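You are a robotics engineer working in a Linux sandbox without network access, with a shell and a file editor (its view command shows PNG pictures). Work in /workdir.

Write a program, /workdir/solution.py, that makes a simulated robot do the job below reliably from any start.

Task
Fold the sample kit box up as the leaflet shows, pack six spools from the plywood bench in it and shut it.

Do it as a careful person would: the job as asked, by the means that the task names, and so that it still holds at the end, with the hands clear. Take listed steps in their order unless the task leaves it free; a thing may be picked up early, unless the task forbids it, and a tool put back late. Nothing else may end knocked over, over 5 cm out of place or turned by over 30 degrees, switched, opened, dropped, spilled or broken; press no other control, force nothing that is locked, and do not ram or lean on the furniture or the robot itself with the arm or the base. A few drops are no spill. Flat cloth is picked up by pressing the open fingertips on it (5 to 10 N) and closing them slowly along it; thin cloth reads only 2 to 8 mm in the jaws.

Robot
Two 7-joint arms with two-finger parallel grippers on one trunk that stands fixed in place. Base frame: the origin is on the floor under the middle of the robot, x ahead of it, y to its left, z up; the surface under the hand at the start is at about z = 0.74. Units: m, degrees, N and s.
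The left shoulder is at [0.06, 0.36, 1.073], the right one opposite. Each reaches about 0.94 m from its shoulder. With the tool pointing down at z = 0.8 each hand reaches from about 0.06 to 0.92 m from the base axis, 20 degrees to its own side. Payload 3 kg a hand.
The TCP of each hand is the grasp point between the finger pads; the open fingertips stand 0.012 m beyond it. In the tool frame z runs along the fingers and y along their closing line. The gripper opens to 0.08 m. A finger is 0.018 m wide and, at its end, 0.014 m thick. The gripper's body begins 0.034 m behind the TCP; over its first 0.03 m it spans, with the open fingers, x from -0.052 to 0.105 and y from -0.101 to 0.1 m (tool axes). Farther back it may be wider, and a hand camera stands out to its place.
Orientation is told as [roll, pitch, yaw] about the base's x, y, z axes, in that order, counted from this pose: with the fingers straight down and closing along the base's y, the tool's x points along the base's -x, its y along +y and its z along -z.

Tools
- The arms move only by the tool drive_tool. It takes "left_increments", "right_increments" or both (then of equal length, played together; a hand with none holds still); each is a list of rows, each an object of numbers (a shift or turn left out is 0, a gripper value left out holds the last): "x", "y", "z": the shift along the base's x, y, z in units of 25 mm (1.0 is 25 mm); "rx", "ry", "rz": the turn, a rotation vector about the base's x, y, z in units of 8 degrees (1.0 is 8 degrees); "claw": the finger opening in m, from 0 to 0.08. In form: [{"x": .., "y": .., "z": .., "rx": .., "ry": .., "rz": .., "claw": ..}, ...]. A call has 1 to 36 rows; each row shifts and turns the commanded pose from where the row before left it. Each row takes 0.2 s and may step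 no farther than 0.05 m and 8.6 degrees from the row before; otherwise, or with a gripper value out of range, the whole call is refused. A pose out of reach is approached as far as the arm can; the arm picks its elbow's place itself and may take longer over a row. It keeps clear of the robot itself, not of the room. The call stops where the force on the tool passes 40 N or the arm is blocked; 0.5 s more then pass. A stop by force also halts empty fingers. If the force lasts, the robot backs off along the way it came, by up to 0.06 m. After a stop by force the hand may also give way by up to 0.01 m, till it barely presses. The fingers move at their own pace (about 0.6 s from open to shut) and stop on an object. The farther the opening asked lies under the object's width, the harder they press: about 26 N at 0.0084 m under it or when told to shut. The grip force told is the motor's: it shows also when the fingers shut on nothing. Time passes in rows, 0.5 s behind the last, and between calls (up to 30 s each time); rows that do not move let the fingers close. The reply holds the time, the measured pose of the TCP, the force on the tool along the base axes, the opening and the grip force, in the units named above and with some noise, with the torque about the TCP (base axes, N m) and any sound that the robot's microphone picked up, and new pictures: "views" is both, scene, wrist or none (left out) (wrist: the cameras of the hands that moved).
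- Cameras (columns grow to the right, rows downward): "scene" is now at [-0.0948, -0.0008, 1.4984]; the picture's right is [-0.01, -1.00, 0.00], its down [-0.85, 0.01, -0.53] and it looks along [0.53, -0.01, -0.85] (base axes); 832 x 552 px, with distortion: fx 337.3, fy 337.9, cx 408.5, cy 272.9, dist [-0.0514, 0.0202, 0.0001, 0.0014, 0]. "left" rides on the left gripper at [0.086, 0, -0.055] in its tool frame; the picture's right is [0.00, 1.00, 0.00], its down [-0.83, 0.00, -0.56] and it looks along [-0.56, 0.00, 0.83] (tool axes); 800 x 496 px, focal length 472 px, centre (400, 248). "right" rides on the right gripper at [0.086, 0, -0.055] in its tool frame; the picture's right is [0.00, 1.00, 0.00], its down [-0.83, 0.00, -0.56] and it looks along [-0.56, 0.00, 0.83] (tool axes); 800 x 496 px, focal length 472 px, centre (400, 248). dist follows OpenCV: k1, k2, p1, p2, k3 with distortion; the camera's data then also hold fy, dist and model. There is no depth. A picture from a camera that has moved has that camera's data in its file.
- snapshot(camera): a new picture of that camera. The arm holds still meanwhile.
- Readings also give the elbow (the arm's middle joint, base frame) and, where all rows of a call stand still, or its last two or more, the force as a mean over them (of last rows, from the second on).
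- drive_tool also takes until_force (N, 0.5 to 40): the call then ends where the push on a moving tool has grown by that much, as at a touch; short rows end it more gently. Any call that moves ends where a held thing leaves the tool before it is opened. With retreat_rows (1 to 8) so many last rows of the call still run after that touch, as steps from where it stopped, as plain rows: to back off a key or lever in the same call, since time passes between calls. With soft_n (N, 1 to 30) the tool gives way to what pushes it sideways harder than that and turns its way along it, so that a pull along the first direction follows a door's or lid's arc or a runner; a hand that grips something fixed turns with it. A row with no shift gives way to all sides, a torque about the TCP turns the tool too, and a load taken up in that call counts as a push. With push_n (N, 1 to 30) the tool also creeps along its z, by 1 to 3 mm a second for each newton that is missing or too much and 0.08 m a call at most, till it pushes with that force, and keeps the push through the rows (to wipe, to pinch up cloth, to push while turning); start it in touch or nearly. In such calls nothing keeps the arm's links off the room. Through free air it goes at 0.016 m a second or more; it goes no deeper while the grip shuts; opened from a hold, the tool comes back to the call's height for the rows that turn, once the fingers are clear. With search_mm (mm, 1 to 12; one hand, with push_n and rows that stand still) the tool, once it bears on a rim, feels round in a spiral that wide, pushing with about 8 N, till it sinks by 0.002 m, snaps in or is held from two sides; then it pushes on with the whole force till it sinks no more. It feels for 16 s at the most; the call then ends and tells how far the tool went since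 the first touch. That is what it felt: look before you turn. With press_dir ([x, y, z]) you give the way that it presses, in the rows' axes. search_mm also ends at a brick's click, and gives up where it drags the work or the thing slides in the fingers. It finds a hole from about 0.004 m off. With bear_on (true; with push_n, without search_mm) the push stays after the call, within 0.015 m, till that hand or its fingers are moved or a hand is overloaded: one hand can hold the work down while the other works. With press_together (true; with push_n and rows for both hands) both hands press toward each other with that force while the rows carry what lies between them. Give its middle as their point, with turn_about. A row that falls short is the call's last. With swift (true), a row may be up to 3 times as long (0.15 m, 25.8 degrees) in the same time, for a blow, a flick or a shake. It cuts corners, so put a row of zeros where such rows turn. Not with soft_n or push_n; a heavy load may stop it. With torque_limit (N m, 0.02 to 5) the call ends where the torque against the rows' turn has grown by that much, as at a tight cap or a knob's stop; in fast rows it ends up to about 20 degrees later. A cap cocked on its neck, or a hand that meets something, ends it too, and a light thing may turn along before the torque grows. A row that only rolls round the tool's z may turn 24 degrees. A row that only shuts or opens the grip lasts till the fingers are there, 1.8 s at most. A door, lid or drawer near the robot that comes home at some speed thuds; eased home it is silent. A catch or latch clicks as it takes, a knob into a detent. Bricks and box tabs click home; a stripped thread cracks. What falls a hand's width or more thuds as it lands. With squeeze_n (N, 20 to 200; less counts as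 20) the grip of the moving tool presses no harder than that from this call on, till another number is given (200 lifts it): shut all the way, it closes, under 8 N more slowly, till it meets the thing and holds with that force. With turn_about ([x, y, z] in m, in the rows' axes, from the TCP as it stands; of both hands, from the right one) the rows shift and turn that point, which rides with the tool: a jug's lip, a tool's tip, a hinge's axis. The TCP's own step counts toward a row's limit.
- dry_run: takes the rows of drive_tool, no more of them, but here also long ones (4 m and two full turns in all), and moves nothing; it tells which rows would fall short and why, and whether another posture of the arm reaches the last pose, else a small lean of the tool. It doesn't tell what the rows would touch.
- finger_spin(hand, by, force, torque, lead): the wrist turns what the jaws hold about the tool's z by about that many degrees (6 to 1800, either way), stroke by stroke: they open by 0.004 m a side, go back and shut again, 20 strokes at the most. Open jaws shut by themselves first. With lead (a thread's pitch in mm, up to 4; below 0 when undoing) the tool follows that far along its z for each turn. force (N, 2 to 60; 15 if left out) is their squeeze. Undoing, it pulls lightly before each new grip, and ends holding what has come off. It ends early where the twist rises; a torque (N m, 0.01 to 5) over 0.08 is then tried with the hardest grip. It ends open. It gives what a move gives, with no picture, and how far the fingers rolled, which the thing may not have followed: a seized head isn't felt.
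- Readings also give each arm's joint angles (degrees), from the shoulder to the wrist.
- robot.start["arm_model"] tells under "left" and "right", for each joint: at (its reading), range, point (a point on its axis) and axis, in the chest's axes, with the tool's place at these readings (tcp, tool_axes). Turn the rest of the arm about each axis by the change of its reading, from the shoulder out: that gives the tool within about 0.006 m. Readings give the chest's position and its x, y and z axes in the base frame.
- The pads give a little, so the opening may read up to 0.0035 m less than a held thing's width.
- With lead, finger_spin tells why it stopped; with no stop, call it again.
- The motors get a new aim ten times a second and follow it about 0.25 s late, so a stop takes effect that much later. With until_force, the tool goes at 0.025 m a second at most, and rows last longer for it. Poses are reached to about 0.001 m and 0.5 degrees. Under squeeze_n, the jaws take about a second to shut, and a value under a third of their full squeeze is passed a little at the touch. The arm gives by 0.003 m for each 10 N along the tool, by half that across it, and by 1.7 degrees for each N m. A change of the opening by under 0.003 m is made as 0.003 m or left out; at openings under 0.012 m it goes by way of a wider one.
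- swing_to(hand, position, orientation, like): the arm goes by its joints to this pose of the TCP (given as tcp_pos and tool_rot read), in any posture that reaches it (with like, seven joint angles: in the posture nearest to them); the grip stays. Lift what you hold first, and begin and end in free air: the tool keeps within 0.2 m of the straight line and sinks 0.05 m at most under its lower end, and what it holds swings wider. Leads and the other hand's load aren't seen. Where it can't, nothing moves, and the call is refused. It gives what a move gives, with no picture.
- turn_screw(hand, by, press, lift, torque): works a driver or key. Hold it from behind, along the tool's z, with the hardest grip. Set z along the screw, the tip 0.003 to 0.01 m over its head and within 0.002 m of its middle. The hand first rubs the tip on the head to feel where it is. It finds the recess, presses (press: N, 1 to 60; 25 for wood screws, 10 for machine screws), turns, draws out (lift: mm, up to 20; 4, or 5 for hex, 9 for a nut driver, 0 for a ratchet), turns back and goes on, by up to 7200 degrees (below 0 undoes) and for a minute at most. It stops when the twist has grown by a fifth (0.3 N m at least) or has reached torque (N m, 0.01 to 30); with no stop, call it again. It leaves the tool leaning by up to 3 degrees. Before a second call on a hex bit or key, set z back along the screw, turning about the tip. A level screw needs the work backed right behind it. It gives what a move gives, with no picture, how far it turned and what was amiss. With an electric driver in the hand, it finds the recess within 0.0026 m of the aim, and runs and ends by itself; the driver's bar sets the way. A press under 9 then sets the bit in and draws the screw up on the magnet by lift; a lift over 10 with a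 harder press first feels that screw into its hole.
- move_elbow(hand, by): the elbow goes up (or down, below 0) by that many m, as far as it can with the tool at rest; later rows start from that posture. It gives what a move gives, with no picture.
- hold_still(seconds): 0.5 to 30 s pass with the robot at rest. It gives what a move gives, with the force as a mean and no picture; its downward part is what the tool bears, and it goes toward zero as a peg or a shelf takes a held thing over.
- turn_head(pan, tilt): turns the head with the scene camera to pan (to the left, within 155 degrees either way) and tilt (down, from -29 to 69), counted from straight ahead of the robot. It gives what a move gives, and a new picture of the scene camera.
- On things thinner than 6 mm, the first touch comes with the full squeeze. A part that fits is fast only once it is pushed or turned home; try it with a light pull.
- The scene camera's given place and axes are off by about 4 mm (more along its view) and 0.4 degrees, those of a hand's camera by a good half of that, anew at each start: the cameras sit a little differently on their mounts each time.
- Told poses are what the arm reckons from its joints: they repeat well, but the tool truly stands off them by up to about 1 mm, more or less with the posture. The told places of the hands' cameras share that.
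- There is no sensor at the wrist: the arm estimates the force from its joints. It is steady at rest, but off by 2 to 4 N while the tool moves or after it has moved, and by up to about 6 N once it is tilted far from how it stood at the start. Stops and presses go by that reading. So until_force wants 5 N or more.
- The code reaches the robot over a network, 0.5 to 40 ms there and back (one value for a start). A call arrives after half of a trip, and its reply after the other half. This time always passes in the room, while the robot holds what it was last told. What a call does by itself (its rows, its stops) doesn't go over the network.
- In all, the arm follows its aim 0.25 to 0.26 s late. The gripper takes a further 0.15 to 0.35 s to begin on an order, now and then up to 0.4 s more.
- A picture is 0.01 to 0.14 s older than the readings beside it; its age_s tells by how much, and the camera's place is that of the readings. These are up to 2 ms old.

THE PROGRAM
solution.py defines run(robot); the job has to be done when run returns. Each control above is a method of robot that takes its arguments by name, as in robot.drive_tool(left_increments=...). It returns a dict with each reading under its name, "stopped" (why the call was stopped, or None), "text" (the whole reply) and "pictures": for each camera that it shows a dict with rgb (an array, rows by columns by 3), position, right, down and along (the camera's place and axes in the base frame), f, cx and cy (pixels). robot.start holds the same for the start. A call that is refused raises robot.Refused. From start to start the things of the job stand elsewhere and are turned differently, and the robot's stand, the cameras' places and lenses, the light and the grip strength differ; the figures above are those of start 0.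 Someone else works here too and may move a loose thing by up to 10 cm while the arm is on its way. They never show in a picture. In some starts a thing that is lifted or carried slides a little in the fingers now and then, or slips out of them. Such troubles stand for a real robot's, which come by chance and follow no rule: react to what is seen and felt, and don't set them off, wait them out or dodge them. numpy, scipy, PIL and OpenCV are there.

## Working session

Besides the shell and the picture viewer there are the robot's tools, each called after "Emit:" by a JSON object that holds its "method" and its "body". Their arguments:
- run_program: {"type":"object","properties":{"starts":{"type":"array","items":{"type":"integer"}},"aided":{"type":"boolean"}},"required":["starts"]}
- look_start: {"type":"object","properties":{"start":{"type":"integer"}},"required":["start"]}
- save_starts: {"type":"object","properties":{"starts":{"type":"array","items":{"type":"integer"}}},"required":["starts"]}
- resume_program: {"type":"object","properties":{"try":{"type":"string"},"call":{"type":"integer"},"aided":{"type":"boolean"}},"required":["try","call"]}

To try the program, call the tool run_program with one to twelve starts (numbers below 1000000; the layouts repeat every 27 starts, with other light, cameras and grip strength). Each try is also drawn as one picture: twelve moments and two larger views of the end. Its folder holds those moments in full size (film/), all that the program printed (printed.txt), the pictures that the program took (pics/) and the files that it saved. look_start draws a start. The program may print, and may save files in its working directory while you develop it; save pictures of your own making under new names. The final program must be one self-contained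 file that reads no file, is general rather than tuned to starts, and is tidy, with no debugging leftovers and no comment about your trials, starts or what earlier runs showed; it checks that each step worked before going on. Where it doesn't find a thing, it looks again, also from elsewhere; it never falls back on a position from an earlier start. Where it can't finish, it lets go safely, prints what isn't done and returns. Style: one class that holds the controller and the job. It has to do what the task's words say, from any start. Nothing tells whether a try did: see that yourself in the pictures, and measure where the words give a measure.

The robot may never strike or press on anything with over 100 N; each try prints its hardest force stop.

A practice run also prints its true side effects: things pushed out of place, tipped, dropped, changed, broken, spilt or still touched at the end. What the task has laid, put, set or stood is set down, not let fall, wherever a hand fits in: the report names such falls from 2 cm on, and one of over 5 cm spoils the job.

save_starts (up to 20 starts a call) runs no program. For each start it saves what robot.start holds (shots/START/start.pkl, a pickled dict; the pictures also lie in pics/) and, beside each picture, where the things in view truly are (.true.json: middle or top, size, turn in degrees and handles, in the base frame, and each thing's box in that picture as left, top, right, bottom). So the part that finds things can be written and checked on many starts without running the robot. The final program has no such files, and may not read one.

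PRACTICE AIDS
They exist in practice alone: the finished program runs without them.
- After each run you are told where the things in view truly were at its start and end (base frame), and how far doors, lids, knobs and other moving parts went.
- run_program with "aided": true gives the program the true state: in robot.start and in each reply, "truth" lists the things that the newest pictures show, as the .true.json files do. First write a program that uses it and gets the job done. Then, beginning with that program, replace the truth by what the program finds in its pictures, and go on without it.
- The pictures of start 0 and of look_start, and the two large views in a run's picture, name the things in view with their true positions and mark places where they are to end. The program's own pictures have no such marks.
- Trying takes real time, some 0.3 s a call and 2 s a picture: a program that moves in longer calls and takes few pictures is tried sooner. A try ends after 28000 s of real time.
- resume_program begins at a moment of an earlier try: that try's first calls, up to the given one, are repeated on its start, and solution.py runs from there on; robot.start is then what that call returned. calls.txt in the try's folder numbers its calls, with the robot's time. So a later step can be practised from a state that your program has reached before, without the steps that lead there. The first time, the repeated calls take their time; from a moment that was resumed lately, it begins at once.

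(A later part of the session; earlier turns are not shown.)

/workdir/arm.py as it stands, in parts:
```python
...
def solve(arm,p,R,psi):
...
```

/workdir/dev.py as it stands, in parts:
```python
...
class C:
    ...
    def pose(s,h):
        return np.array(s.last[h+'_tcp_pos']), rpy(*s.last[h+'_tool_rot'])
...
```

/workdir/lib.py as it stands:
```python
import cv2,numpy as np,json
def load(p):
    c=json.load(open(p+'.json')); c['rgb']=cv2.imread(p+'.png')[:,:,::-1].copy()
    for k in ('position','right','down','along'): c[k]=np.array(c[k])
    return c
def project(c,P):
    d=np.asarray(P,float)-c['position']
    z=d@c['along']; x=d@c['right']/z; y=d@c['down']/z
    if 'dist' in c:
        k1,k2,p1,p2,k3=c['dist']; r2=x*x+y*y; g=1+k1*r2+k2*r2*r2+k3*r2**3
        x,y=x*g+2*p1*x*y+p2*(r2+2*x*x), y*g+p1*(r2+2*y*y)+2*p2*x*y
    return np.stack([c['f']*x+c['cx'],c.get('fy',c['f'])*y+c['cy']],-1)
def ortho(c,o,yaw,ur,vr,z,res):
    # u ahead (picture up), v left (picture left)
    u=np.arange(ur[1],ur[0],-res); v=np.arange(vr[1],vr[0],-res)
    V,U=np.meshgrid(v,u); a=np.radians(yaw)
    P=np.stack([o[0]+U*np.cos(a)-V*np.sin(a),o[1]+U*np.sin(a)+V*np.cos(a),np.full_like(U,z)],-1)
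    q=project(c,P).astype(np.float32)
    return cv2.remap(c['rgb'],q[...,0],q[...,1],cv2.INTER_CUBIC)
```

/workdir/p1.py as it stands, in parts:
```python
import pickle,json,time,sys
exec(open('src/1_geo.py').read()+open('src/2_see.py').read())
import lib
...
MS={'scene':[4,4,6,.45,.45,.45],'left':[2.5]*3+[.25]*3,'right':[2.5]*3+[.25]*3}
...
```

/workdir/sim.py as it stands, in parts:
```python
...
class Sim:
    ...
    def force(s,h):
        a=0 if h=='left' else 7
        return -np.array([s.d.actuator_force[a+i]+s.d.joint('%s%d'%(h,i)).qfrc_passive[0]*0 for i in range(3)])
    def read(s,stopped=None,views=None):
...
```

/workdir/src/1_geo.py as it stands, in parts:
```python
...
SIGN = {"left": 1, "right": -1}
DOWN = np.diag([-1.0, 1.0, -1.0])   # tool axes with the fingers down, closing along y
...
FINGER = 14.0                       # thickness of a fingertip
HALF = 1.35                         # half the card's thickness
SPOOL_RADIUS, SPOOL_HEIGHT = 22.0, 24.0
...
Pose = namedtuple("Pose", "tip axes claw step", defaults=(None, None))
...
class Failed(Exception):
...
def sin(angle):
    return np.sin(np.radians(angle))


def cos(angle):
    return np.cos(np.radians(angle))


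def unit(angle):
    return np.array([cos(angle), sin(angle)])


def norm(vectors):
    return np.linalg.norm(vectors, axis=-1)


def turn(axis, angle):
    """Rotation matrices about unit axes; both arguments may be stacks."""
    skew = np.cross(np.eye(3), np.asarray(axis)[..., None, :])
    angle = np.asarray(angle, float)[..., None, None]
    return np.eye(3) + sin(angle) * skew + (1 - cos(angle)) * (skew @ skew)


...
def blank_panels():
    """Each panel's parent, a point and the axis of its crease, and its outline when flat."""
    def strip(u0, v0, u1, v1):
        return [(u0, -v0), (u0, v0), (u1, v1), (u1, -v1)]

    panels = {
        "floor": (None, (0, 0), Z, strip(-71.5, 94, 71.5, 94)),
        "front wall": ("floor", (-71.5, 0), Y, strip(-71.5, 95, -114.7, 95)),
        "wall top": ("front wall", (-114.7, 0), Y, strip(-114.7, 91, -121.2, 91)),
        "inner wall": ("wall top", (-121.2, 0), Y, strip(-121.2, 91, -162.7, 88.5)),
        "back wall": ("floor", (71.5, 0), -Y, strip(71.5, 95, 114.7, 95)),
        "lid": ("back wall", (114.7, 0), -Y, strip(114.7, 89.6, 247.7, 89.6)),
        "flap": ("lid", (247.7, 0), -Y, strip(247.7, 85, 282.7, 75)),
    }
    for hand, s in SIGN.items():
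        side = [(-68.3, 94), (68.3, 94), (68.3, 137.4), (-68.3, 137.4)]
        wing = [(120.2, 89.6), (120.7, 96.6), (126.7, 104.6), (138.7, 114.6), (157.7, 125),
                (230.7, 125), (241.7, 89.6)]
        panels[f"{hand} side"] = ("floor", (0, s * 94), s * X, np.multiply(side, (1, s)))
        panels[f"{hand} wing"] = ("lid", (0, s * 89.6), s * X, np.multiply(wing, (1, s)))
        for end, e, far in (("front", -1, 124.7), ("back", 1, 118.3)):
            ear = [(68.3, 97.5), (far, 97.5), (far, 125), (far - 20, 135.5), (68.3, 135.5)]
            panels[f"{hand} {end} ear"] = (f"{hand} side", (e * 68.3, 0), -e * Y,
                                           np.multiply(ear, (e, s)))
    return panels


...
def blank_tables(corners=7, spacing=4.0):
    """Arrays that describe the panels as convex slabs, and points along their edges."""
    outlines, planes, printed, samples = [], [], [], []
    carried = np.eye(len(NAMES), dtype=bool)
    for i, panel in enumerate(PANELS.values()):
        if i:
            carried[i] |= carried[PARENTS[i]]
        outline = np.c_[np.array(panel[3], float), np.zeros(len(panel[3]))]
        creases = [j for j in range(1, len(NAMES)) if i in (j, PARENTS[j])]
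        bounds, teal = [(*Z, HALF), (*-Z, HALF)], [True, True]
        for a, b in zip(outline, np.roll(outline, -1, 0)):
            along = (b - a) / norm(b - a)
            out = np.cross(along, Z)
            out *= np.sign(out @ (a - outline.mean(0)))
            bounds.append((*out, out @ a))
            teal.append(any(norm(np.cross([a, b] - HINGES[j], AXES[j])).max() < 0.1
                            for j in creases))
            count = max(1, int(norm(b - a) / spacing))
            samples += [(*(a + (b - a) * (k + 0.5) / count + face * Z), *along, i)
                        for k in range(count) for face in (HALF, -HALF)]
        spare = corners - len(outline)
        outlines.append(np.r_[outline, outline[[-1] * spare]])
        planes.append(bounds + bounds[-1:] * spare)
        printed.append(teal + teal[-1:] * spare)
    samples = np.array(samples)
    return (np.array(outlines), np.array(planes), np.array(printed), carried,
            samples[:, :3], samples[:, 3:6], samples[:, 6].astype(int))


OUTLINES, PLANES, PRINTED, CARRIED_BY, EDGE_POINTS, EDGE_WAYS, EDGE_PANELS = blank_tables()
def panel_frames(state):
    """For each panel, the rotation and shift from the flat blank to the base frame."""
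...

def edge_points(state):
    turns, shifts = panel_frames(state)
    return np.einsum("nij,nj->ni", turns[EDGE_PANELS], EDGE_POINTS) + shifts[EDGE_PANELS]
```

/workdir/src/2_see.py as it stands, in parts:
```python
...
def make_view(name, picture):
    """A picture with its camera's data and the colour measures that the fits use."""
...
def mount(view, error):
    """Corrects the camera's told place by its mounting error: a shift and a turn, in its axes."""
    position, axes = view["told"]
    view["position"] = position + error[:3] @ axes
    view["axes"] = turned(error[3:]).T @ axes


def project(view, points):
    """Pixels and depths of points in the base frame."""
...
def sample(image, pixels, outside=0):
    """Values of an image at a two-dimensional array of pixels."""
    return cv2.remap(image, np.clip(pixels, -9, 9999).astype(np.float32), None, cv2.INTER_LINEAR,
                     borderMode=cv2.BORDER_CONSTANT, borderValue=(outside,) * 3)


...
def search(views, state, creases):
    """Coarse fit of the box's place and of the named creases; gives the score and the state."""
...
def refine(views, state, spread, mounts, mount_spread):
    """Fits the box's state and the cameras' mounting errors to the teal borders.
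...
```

```bash
cd /workdir && python3 - <<'E'
s=open('src/1_geo.py').read()
s=s.replace("strip(-71.5, 95, -114.7, 95)","strip(-71.5, 94.2, -114.7, 94.2)").replace("strip(71.5, 95, 114.7, 95)","strip(71.5, 94.2, 114.7, 94.2)").replace("strip(247.7, 85, 282.7, 75)","strip(247.7, 85.2, 282.7, 73.6)").replace("(230.7, 125)","(228.3, 125)")
s=s.replace("""    samples = np.array(samples)
""","""    samples = np.array(samples)
    samples = samples[(samples[:, 0] > -162) | (abs(abs(samples[:, 1]) - 52) > 21)]  # the tabs
""")
s=s.replace('''def edge_points(state):
    turns, shifts = panel_frames(state)
    return np.einsum("nij,nj->ni", turns[EDGE_PANELS], EDGE_POINTS) + shifts[EDGE_PANELS]
''','''def edge_points(state, shrink=1.0):
    """Points along the panels' edges in the base frame, or drawn in toward the panels' middles."""
    turns, shifts = panel_frames(state)
    points = shrink * EDGE_POINTS + (1 - shrink) * OUTLINES.mean(1)[EDGE_PANELS]
    return np.einsum("nij,nj->ni", turns[EDGE_PANELS], points) + shifts[EDGE_PANELS]
''')
open('src/1_geo.py','w').write(s)
E
cat >> src/2_see.py <<'E'
def spools_in(view, centre, half_size, grain):
    """Scores and places of upright spools whose tops lie level with centre, the best first.

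    The picture is laid out flat at that height; a spool shows as a round rim about a dark hole.
    """
    xs, ys = (np.arange(-half, half + grain, grain) for half in half_size)
    grid = centre + np.stack([*np.meshgrid(xs, ys, indexing="ij"),
                              np.zeros((len(xs), len(ys)))], -1)
    pixels, depths = project(view, grid)
    seen = (sample(view["hidden"], pixels, 1) == 0) & (depths > 30)
    shades = np.log(sample(view["colours"], pixels) + 15)
    shades = cv2.GaussianBlur(shades, (0, 0), 0.6)
    dx, dy = np.gradient(shades, axis=(0, 1))
    blur = np.maximum(grain, depths / view["focal"][0])
    strength = (dx * dx + dy * dy).sum(2) + (0.07 * grain / blur) ** 2
    strength[cv2.erode(np.uint8(seen), np.ones((5, 5))) == 0] = np.inf
    even, odd = (dx * dx - dy * dy).sum(2) / strength, (2 * dx * dy).sum(2) / strength

    offsets = grain * np.arange(-int(26 / grain), int(26 / grain) + 1)
    radius, bearing = np.hypot(offsets[:, None], offsets), np.arctan2(offsets, offsets[:, None])

    def mean(image, weights, pattern=1):
        return cv2.filter2D(image.astype(np.float32), -1, weights * pattern / weights.sum())

    def roundness(size):
        ring = np.exp(-0.5 * ((radius - size) / max(0.6, 0.5 * grain)) ** 2)
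        return mean(even, ring, np.cos(2 * bearing)) + mean(odd, ring, np.sin(2 * bearing))

    shade = shades.mean(2)
    dark = mean(shade, abs(radius - 8) < 2) - mean(shade, radius < 3)
    score = np.minimum(roundness(SPOOL_RADIUS), 2 * dark) + 0.3 * roundness(4.3)
    score[~seen] = 0
    found = []
    while score.max() > 0.5:
        i = np.unravel_index(score.argmax(), score.shape)
        found.append((float(score[i]), grid[i]))
        score[norm(grid - grid[i]) < 36] = 0
    return found


E
cat > src/3_arm.py <<'E'
# ---------------------------------------------------------------- the arms

def make_arm(start, hand):
    """The arm's joints, in the base frame, at the readings that its model is told for."""
    model, chest = start["arm_model"][hand], np.array(start["chest axes"])
    origin = np.array(start["chest position"])
    axes = np.array(model["axis"]) @ chest
    limits = np.array(model["range"])
    limits[3, 0] = 30  # the elbow is straight a little below this
    return {"at": np.array(model["at"]), "limits": limits, "sign": SIGN[hand],
            "points": 1000 * (origin + np.array(model["point"]) @ chest),
            "axes": axes / norm(axes)[:, None],
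            "tcp": 1000 * (origin + np.array(model["tcp"]) @ chest),
            "tool": (np.array(model["tool_axes"]) @ chest).T}


def forward(arm, joints):
    """The TCP, the tool's axes, and the joints' points and axes for a stack of postures."""
    turns = turn(arm["axes"], joints - arm["at"])
    shifts = arm["points"][..., None] - turns @ arm["points"][..., None]
    for i in range(1, 7):
        shifts[:, i] = shifts[:, i - 1] + turns[:, i - 1] @ shifts[:, i]
        turns[:, i] = turns[:, i - 1] @ turns[:, i]
    return (turns[:, 6] @ arm["tcp"] + shifts[:, 6, :, 0], turns[:, 6] @ arm["tool"],
            (turns @ arm["points"][..., None] + shifts)[..., 0],
            (turns @ arm["axes"][..., None])[..., 0])


def follow(arm, joints, tcp, axes, rounds=2):
    """The postures after reaching a pose by the least joint motion, as the arm itself does."""
    for _ in range(rounds):
        now, tool, points, ways = forward(arm, joints)
        jacobian = np.concatenate([np.cross(ways, now[:, None] - points) / 1000, ways], 2)
        error = np.c_[(tcp - now) / 1000, 0.5 * np.cross(tool, axes, axisa=1, axisb=0).sum(1)]
        square = jacobian.transpose(0, 2, 1) @ jacobian + 1e-4 * np.eye(6)
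        change = np.degrees(jacobian @ np.linalg.solve(square, error[..., None]))[..., 0]
        joints = joints + change / np.maximum(1, norm(change) / 40)[:, None]
    return joints


def postures_for(arm, tcp, axes, count=90):
    """A spread of postures that reach this pose."""
    scatter = np.random.default_rng(0).uniform(-1, 1, (count, 7))
    seeds = (0, 0, 0, 130, 0, 60, -45) + scatter * (130, 70, 130, 30, 90, 40, 160)
    joints = follow(arm, seeds, tcp, axes, 20)
    middle, half = arm["limits"].mean(1), np.ptp(arm["limits"], axis=1) / 2
    joints = (joints - middle + 180) % 360 - 180 + middle
    now, tool = forward(arm, joints)[:2]
    good = (norm(now - tcp) < 1) & (abs(tool - axes).max((1, 2)) < 0.01)
    return joints[good & (abs(joints - middle) < half).all(1)]


# The links as capsules: mount, two shoulder parts, upper arm, elbow, two forearm parts, three
# wrist parts, the hand and its camera.
RADII = np.array([65, 60, 60, 60, 60, 58, 36, 50, 48, 46, 32, 20])


def capsules(arm, joints):
    """The two ends of each link's capsule, for a stack of postures."""
    tcp, tool, points, ways = forward(arm, joints)
    shoulder, elbow, wrist = points[:, 1], points[:, 3], points[:, 4]
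    x, y, z = tool.transpose(2, 0, 1)

    def along(axis, way):
        return axis * np.sign((axis * way).sum(1))[:, None]

    upper, fore = along(ways[:, 2], elbow - shoulder), along(ways[:, 4], wrist - elbow)
    bulge = -arm["sign"] * ways[:, 5]
    flange = tcp - z * ((tcp - wrist) * z).sum(1)[:, None]
    return np.array([
        (shoulder - 300 * Z, shoulder - 150 * Z), (shoulder - 150 * Z, shoulder),
        (shoulder - 65 * ways[:, 1], shoulder + 65 * ways[:, 1]),
        (shoulder + 50 * upper, shoulder + 250 * upper),
        (elbow - 60 * ways[:, 3], elbow + 60 * ways[:, 3]),
        (wrist - 330 * fore, wrist - 210 * fore),
        (wrist - 200 * fore + 60 * bulge, wrist + 90 * bulge),
        (wrist + 60 * bulge, wrist + 70 * bulge), (wrist + 20 * bulge, wrist - 20 * bulge),
        (flange - 45 * z, flange + 90 * z), (tcp - 72 * z - 72 * y, tcp - 72 * z + 72 * y),
        (tcp - 62 * z - 35 * x, tcp - 60 * z + 88 * x)]).transpose(2, 0, 1, 3)


def gaps(first, second, first_links, second_links):
    """The distances between the chosen capsules of two stacks, each against each."""
    a, b = first[..., first_links, None, :, :], second[..., None, second_links, :, :]
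    da, db, apart = a[..., 1, :] - a[..., 0, :], b[..., 1, :] - b[..., 0, :], a[..., 0, :] - b[..., 0, :]
    aa, bb, ab, ar, br = (np.einsum("...i,...i", p, q) for p, q in
                          ((da, da), (db, db), (da, db), (da, apart), (db, apart)))
    s = np.clip((ab * br - ar * bb) / (aa * bb - ab * ab + 1e-6), 0, 1)
    t = np.clip((ab * s + br) / bb, 0, 1)
    s = np.clip((ab * t - ar) / aa, 0, 1)
    distances = norm(apart + da * s[..., None] - db * t[..., None])
    return distances - RADII[first_links, None] - RADII[second_links]


def hand_room(pose, points):
    """How far the hand in this pose stays from the points; its body is given 6 mm more."""
    local = (points - pose.tip) @ pose.axes
    local = np.c_[local[:, 0], abs(local[:, 1]), -local[:, 2]]
    jaw = pose.claw / 2
    parts = np.array([
        [(-9, jaw, 0), (9, jaw + 14, 17)], [(-10, jaw, 17), (10, jaw + 17, 23)],
        [(-10, jaw, 23), (10, jaw + 21, 29)], [(-11, jaw, 29), (11, jaw + 26, 46)],
        [(-37, 0, 42), (37, 107, 300)], [(-58, 0, 49), (111, 26, 100)]])
    outside = np.maximum(parts[:, None, 0] - local, local - parts[:, None, 1])
    return (norm(np.maximum(outside, 0)) + np.minimum(outside.max(2), 0)).min()


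# ---------------------------------------------------------------- ways to hold a hand

def upright(heading, lean=0, axis=X):
    """Fingers down, turned about z, then leant about an axis of the box frame."""
    return turn(axis, lean) @ turn(Z, heading) @ DOWN


def across(hand, lean=10):
    """Fingers down and closing along u, the camera on the hand's own side, leaning outward."""
    return upright(-90 * SIGN[hand], -lean * SIGN[hand])


def fork(hand, tilt=85, heading=0):
    """Fingers pointing inward from the hand's own side and closing along u, the camera on top."""
    return turn(Z, heading * SIGN[hand]) @ upright(90 * SIGN[hand], -tilt * SIGN[hand])


def front_point(wall, top, inner, along, off=HALF):
    """u and z of a point on the outer face of the inner wall, for the three creases' angles."""
    point = np.array([-71.5, HALF])
    for length, angle in ((43.2, wall), (6.5, wall + top), (along, wall + top + inner)):
        point = point + length * unit(180 - angle)
    return point + off * unit(270 - angle)


def lid_point(wall, lid, along, off=0):
    """u and z of a point along the lid and off its inner side, for the two creases' angles."""
    return (np.array([71.5, HALF]) + 43.2 * unit(wall) + along * unit(wall + lid)
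            + off * unit(wall + lid + 90))


def behind_lid(hand, wall, out=110):
    """The shut fork, behind the root of the lid's wing, with the back wall at this angle."""
    u, z = lid_point(wall, np.interp(wall, (30, 90), (5, 8)), np.interp(wall, (40, 90), (66, 52)),
                     -HALF)
    axes = fork(hand, np.interp(wall, (40, 70), (72, 85)), np.interp(wall, (40, 80), (22, 0)))
    return Pose((u + FINGER, SIGN[hand] * out, z - np.interp(wall, (70, 90), (9, 0))), axes, 0)


def shifted(pose, u=0, v=0, z=0, **changes):
    return pose._replace(tip=np.add(pose.tip, (u, v, z)), **changes)


def pressing(pose, depth):
    """The way down to a pose at which the fingers touch, and on by a depth that sets the force."""
    return [shifted(pose, z=62), shifted(pose, z=7, step=20), shifted(pose, step=1.5),
            shifted(pose, z=-depth, step=2)]


E
cat > p4.py <<'E'
from p1 import *
for i in range(14):
    s=pickle.load(open('shots/%d/start.pkl'%i,'rb')); T=np.array([x['centre'] for x in json.load(open('shots/%d/pics/000_scene.true.json'%i))['things'] if x['name']=='spool'])*1000
    V=[make_view(n,p) for n,p in s['pictures'].items()]
    for w in V: mount(w,np.zeros(6))
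    st=np.zeros(18); st[:3]=450,0,740
    sc,st=search([w for w in V if w['name']=='scene'],st,[])
    st,M,ex,ma=refine(V,st,np.r_[30,30,1,15,[0.03]*14],{n:np.zeros(6) for n in MS},MS)
    for w in V:
        t0=time.time(); F=spools_in(w,st[:3]+[20,0,24],(290,460),2)
        print(i,w['name'],'%.2f'%(time.time()-t0),len(T),' '.join('%.2f/%.1f'%(a,norm(T[:,:2]-p[:2]).min()) for a,p in F))
E
sed -i 's/while score.max() > 0.5:/while score.max() > 0.3:/' src/2_see.py; python3 p4.py
```

```text
0 scene 0.19 6 0.98/0.5 0.97/1.5 0.92/3.3 0.90/0.5 0.90/0.5 0.74/1.7 0.40/36.9 0.35/36.9 0.32/225.8
0 right 0.11 6 
0 left 0.11 6 
1 scene 0.16 6 0.98/2.1 0.96/2.6 0.95/2.0 0.92/2.6 0.89/2.7 0.78/1.8 0.55/36.2 0.44/34.6 0.38/234.3 0.36/34.5 0.33/35.6 0.33/165.6 0.32/194.6
1 right 0.08 6 0.91/1.8 0.83/1.1
1 left 0.11 6 1.06/2.1 1.03/2.6
2 scene 0.17 6 1.02/0.9 1.02/2.3 0.99/4.0 0.96/4.0 0.96/2.6 0.93/3.1 0.41/35.4 0.37/219.8 0.35/36.1 0.34/35.8 0.31/242.1
2 right 0.12 6 1.08/4.0 1.07/1.7
2 left 0.09 6 1.13/0.9 1.05/0.7
3 scene 0.17 6 1.06/3.2 0.97/3.2 0.92/2.2 0.90/4.4 0.88/1.3 0.79/2.6 0.56/31.9 0.44/35.5 0.43/34.6 0.35/183.4 0.31/252.9
3 right 0.11 6 1.07/2.6
3 left 0.11 6 0.98/1.4
4 scene 0.15 6 1.02/1.6 0.97/0.3 0.95/3.4 0.94/2.6 0.93/1.0 0.91/3.4 0.37/38.3 0.33/161.8
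4 right 0.11 6 
4 left 0.11 6 
5 scene 0.15 6 0.95/0.9 0.93/2.3 0.93/2.7 0.93/1.7 0.86/3.7 0.75/1.7 0.54/36.5
5 right 0.11 6 
5 left 0.12 6 0.45/2.7
6 scene 0.16 6 1.02/1.5 0.99/1.5 0.98/0.6 0.94/1.4 0.90/0.6 0.86/3.0 0.37/36.5 0.34/34.5 0.31/183.4
6 right 0.11 6 
6 left 0.11 6 
7 scene 0.19 6 0.99/1.7 0.96/1.7 0.92/2.3 0.90/2.3 0.85/0.9 0.84/2.2 0.47/38.4 0.44/34.6 0.40/38.1 0.37/34.8 0.35/37.3 0.33/229.1 0.32/39.9 0.30/164.2
7 right 0.11 6 1.09/1.5 1.06/1.6 0.68/0.5
7 left 0.10 6 1.12/1.6 1.09/0.5 1.08/0.5
8 scene 0.16 6 0.95/4.0 0.94/3.0 0.93/2.3 0.91/2.2 0.90/2.8 0.84/3.9 0.43/32.5 0.38/33.1 0.35/215.2
8 right 0.12 6 1.02/2.3 0.98/2.2 0.91/1.9
8 left 0.10 6 1.08/1.2 1.06/1.9
9 scene 0.13 6 1.07/3.4 0.97/4.8 0.97/2.0 0.94/2.8 0.88/1.5 0.81/0.6 0.38/36.0 0.31/35.7 0.31/31.7
9 right 0.11 6 0.96/2.0
9 left 0.11 6 1.07/0.6
10 scene 0.15 6 1.05/1.7 0.97/0.7 0.95/2.1 0.93/2.1 0.92/0.7 0.81/3.5 0.36/38.1 0.36/237.7
10 right 0.12 6 0.97/2.6
10 left 0.11 6 
11 scene 0.15 6 1.03/3.2 0.99/2.1 0.94/2.1 0.91/1.5 0.87/3.1 0.86/2.1 0.38/174.6
11 right 0.12 6 1.03/3.2 0.98/3.5
11 left 0.12 6 1.03/2.1
12 scene 0.16 6 1.02/2.4 0.95/0.9 0.91/3.6 0.89/2.7 0.88/1.4 0.78/1.6 0.36/34.4 0.31/35.0
12 right 0.12 6 1.03/1.0 0.89/0.7
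12 left 0.11 6 
13 scene 0.18 6 1.00/4.0 0.95/4.9 0.94/4.6 0.93/4.8 0.87/3.9 0.87/4.0 0.44/33.9 0.43/35.4 0.37/34.6 0.36/34.8 0.34/225.9 0.33/220.3
13 right 0.11 6 1.09/3.9
13 left 0.12 6 1.07/3.4 1.06/3.2
```

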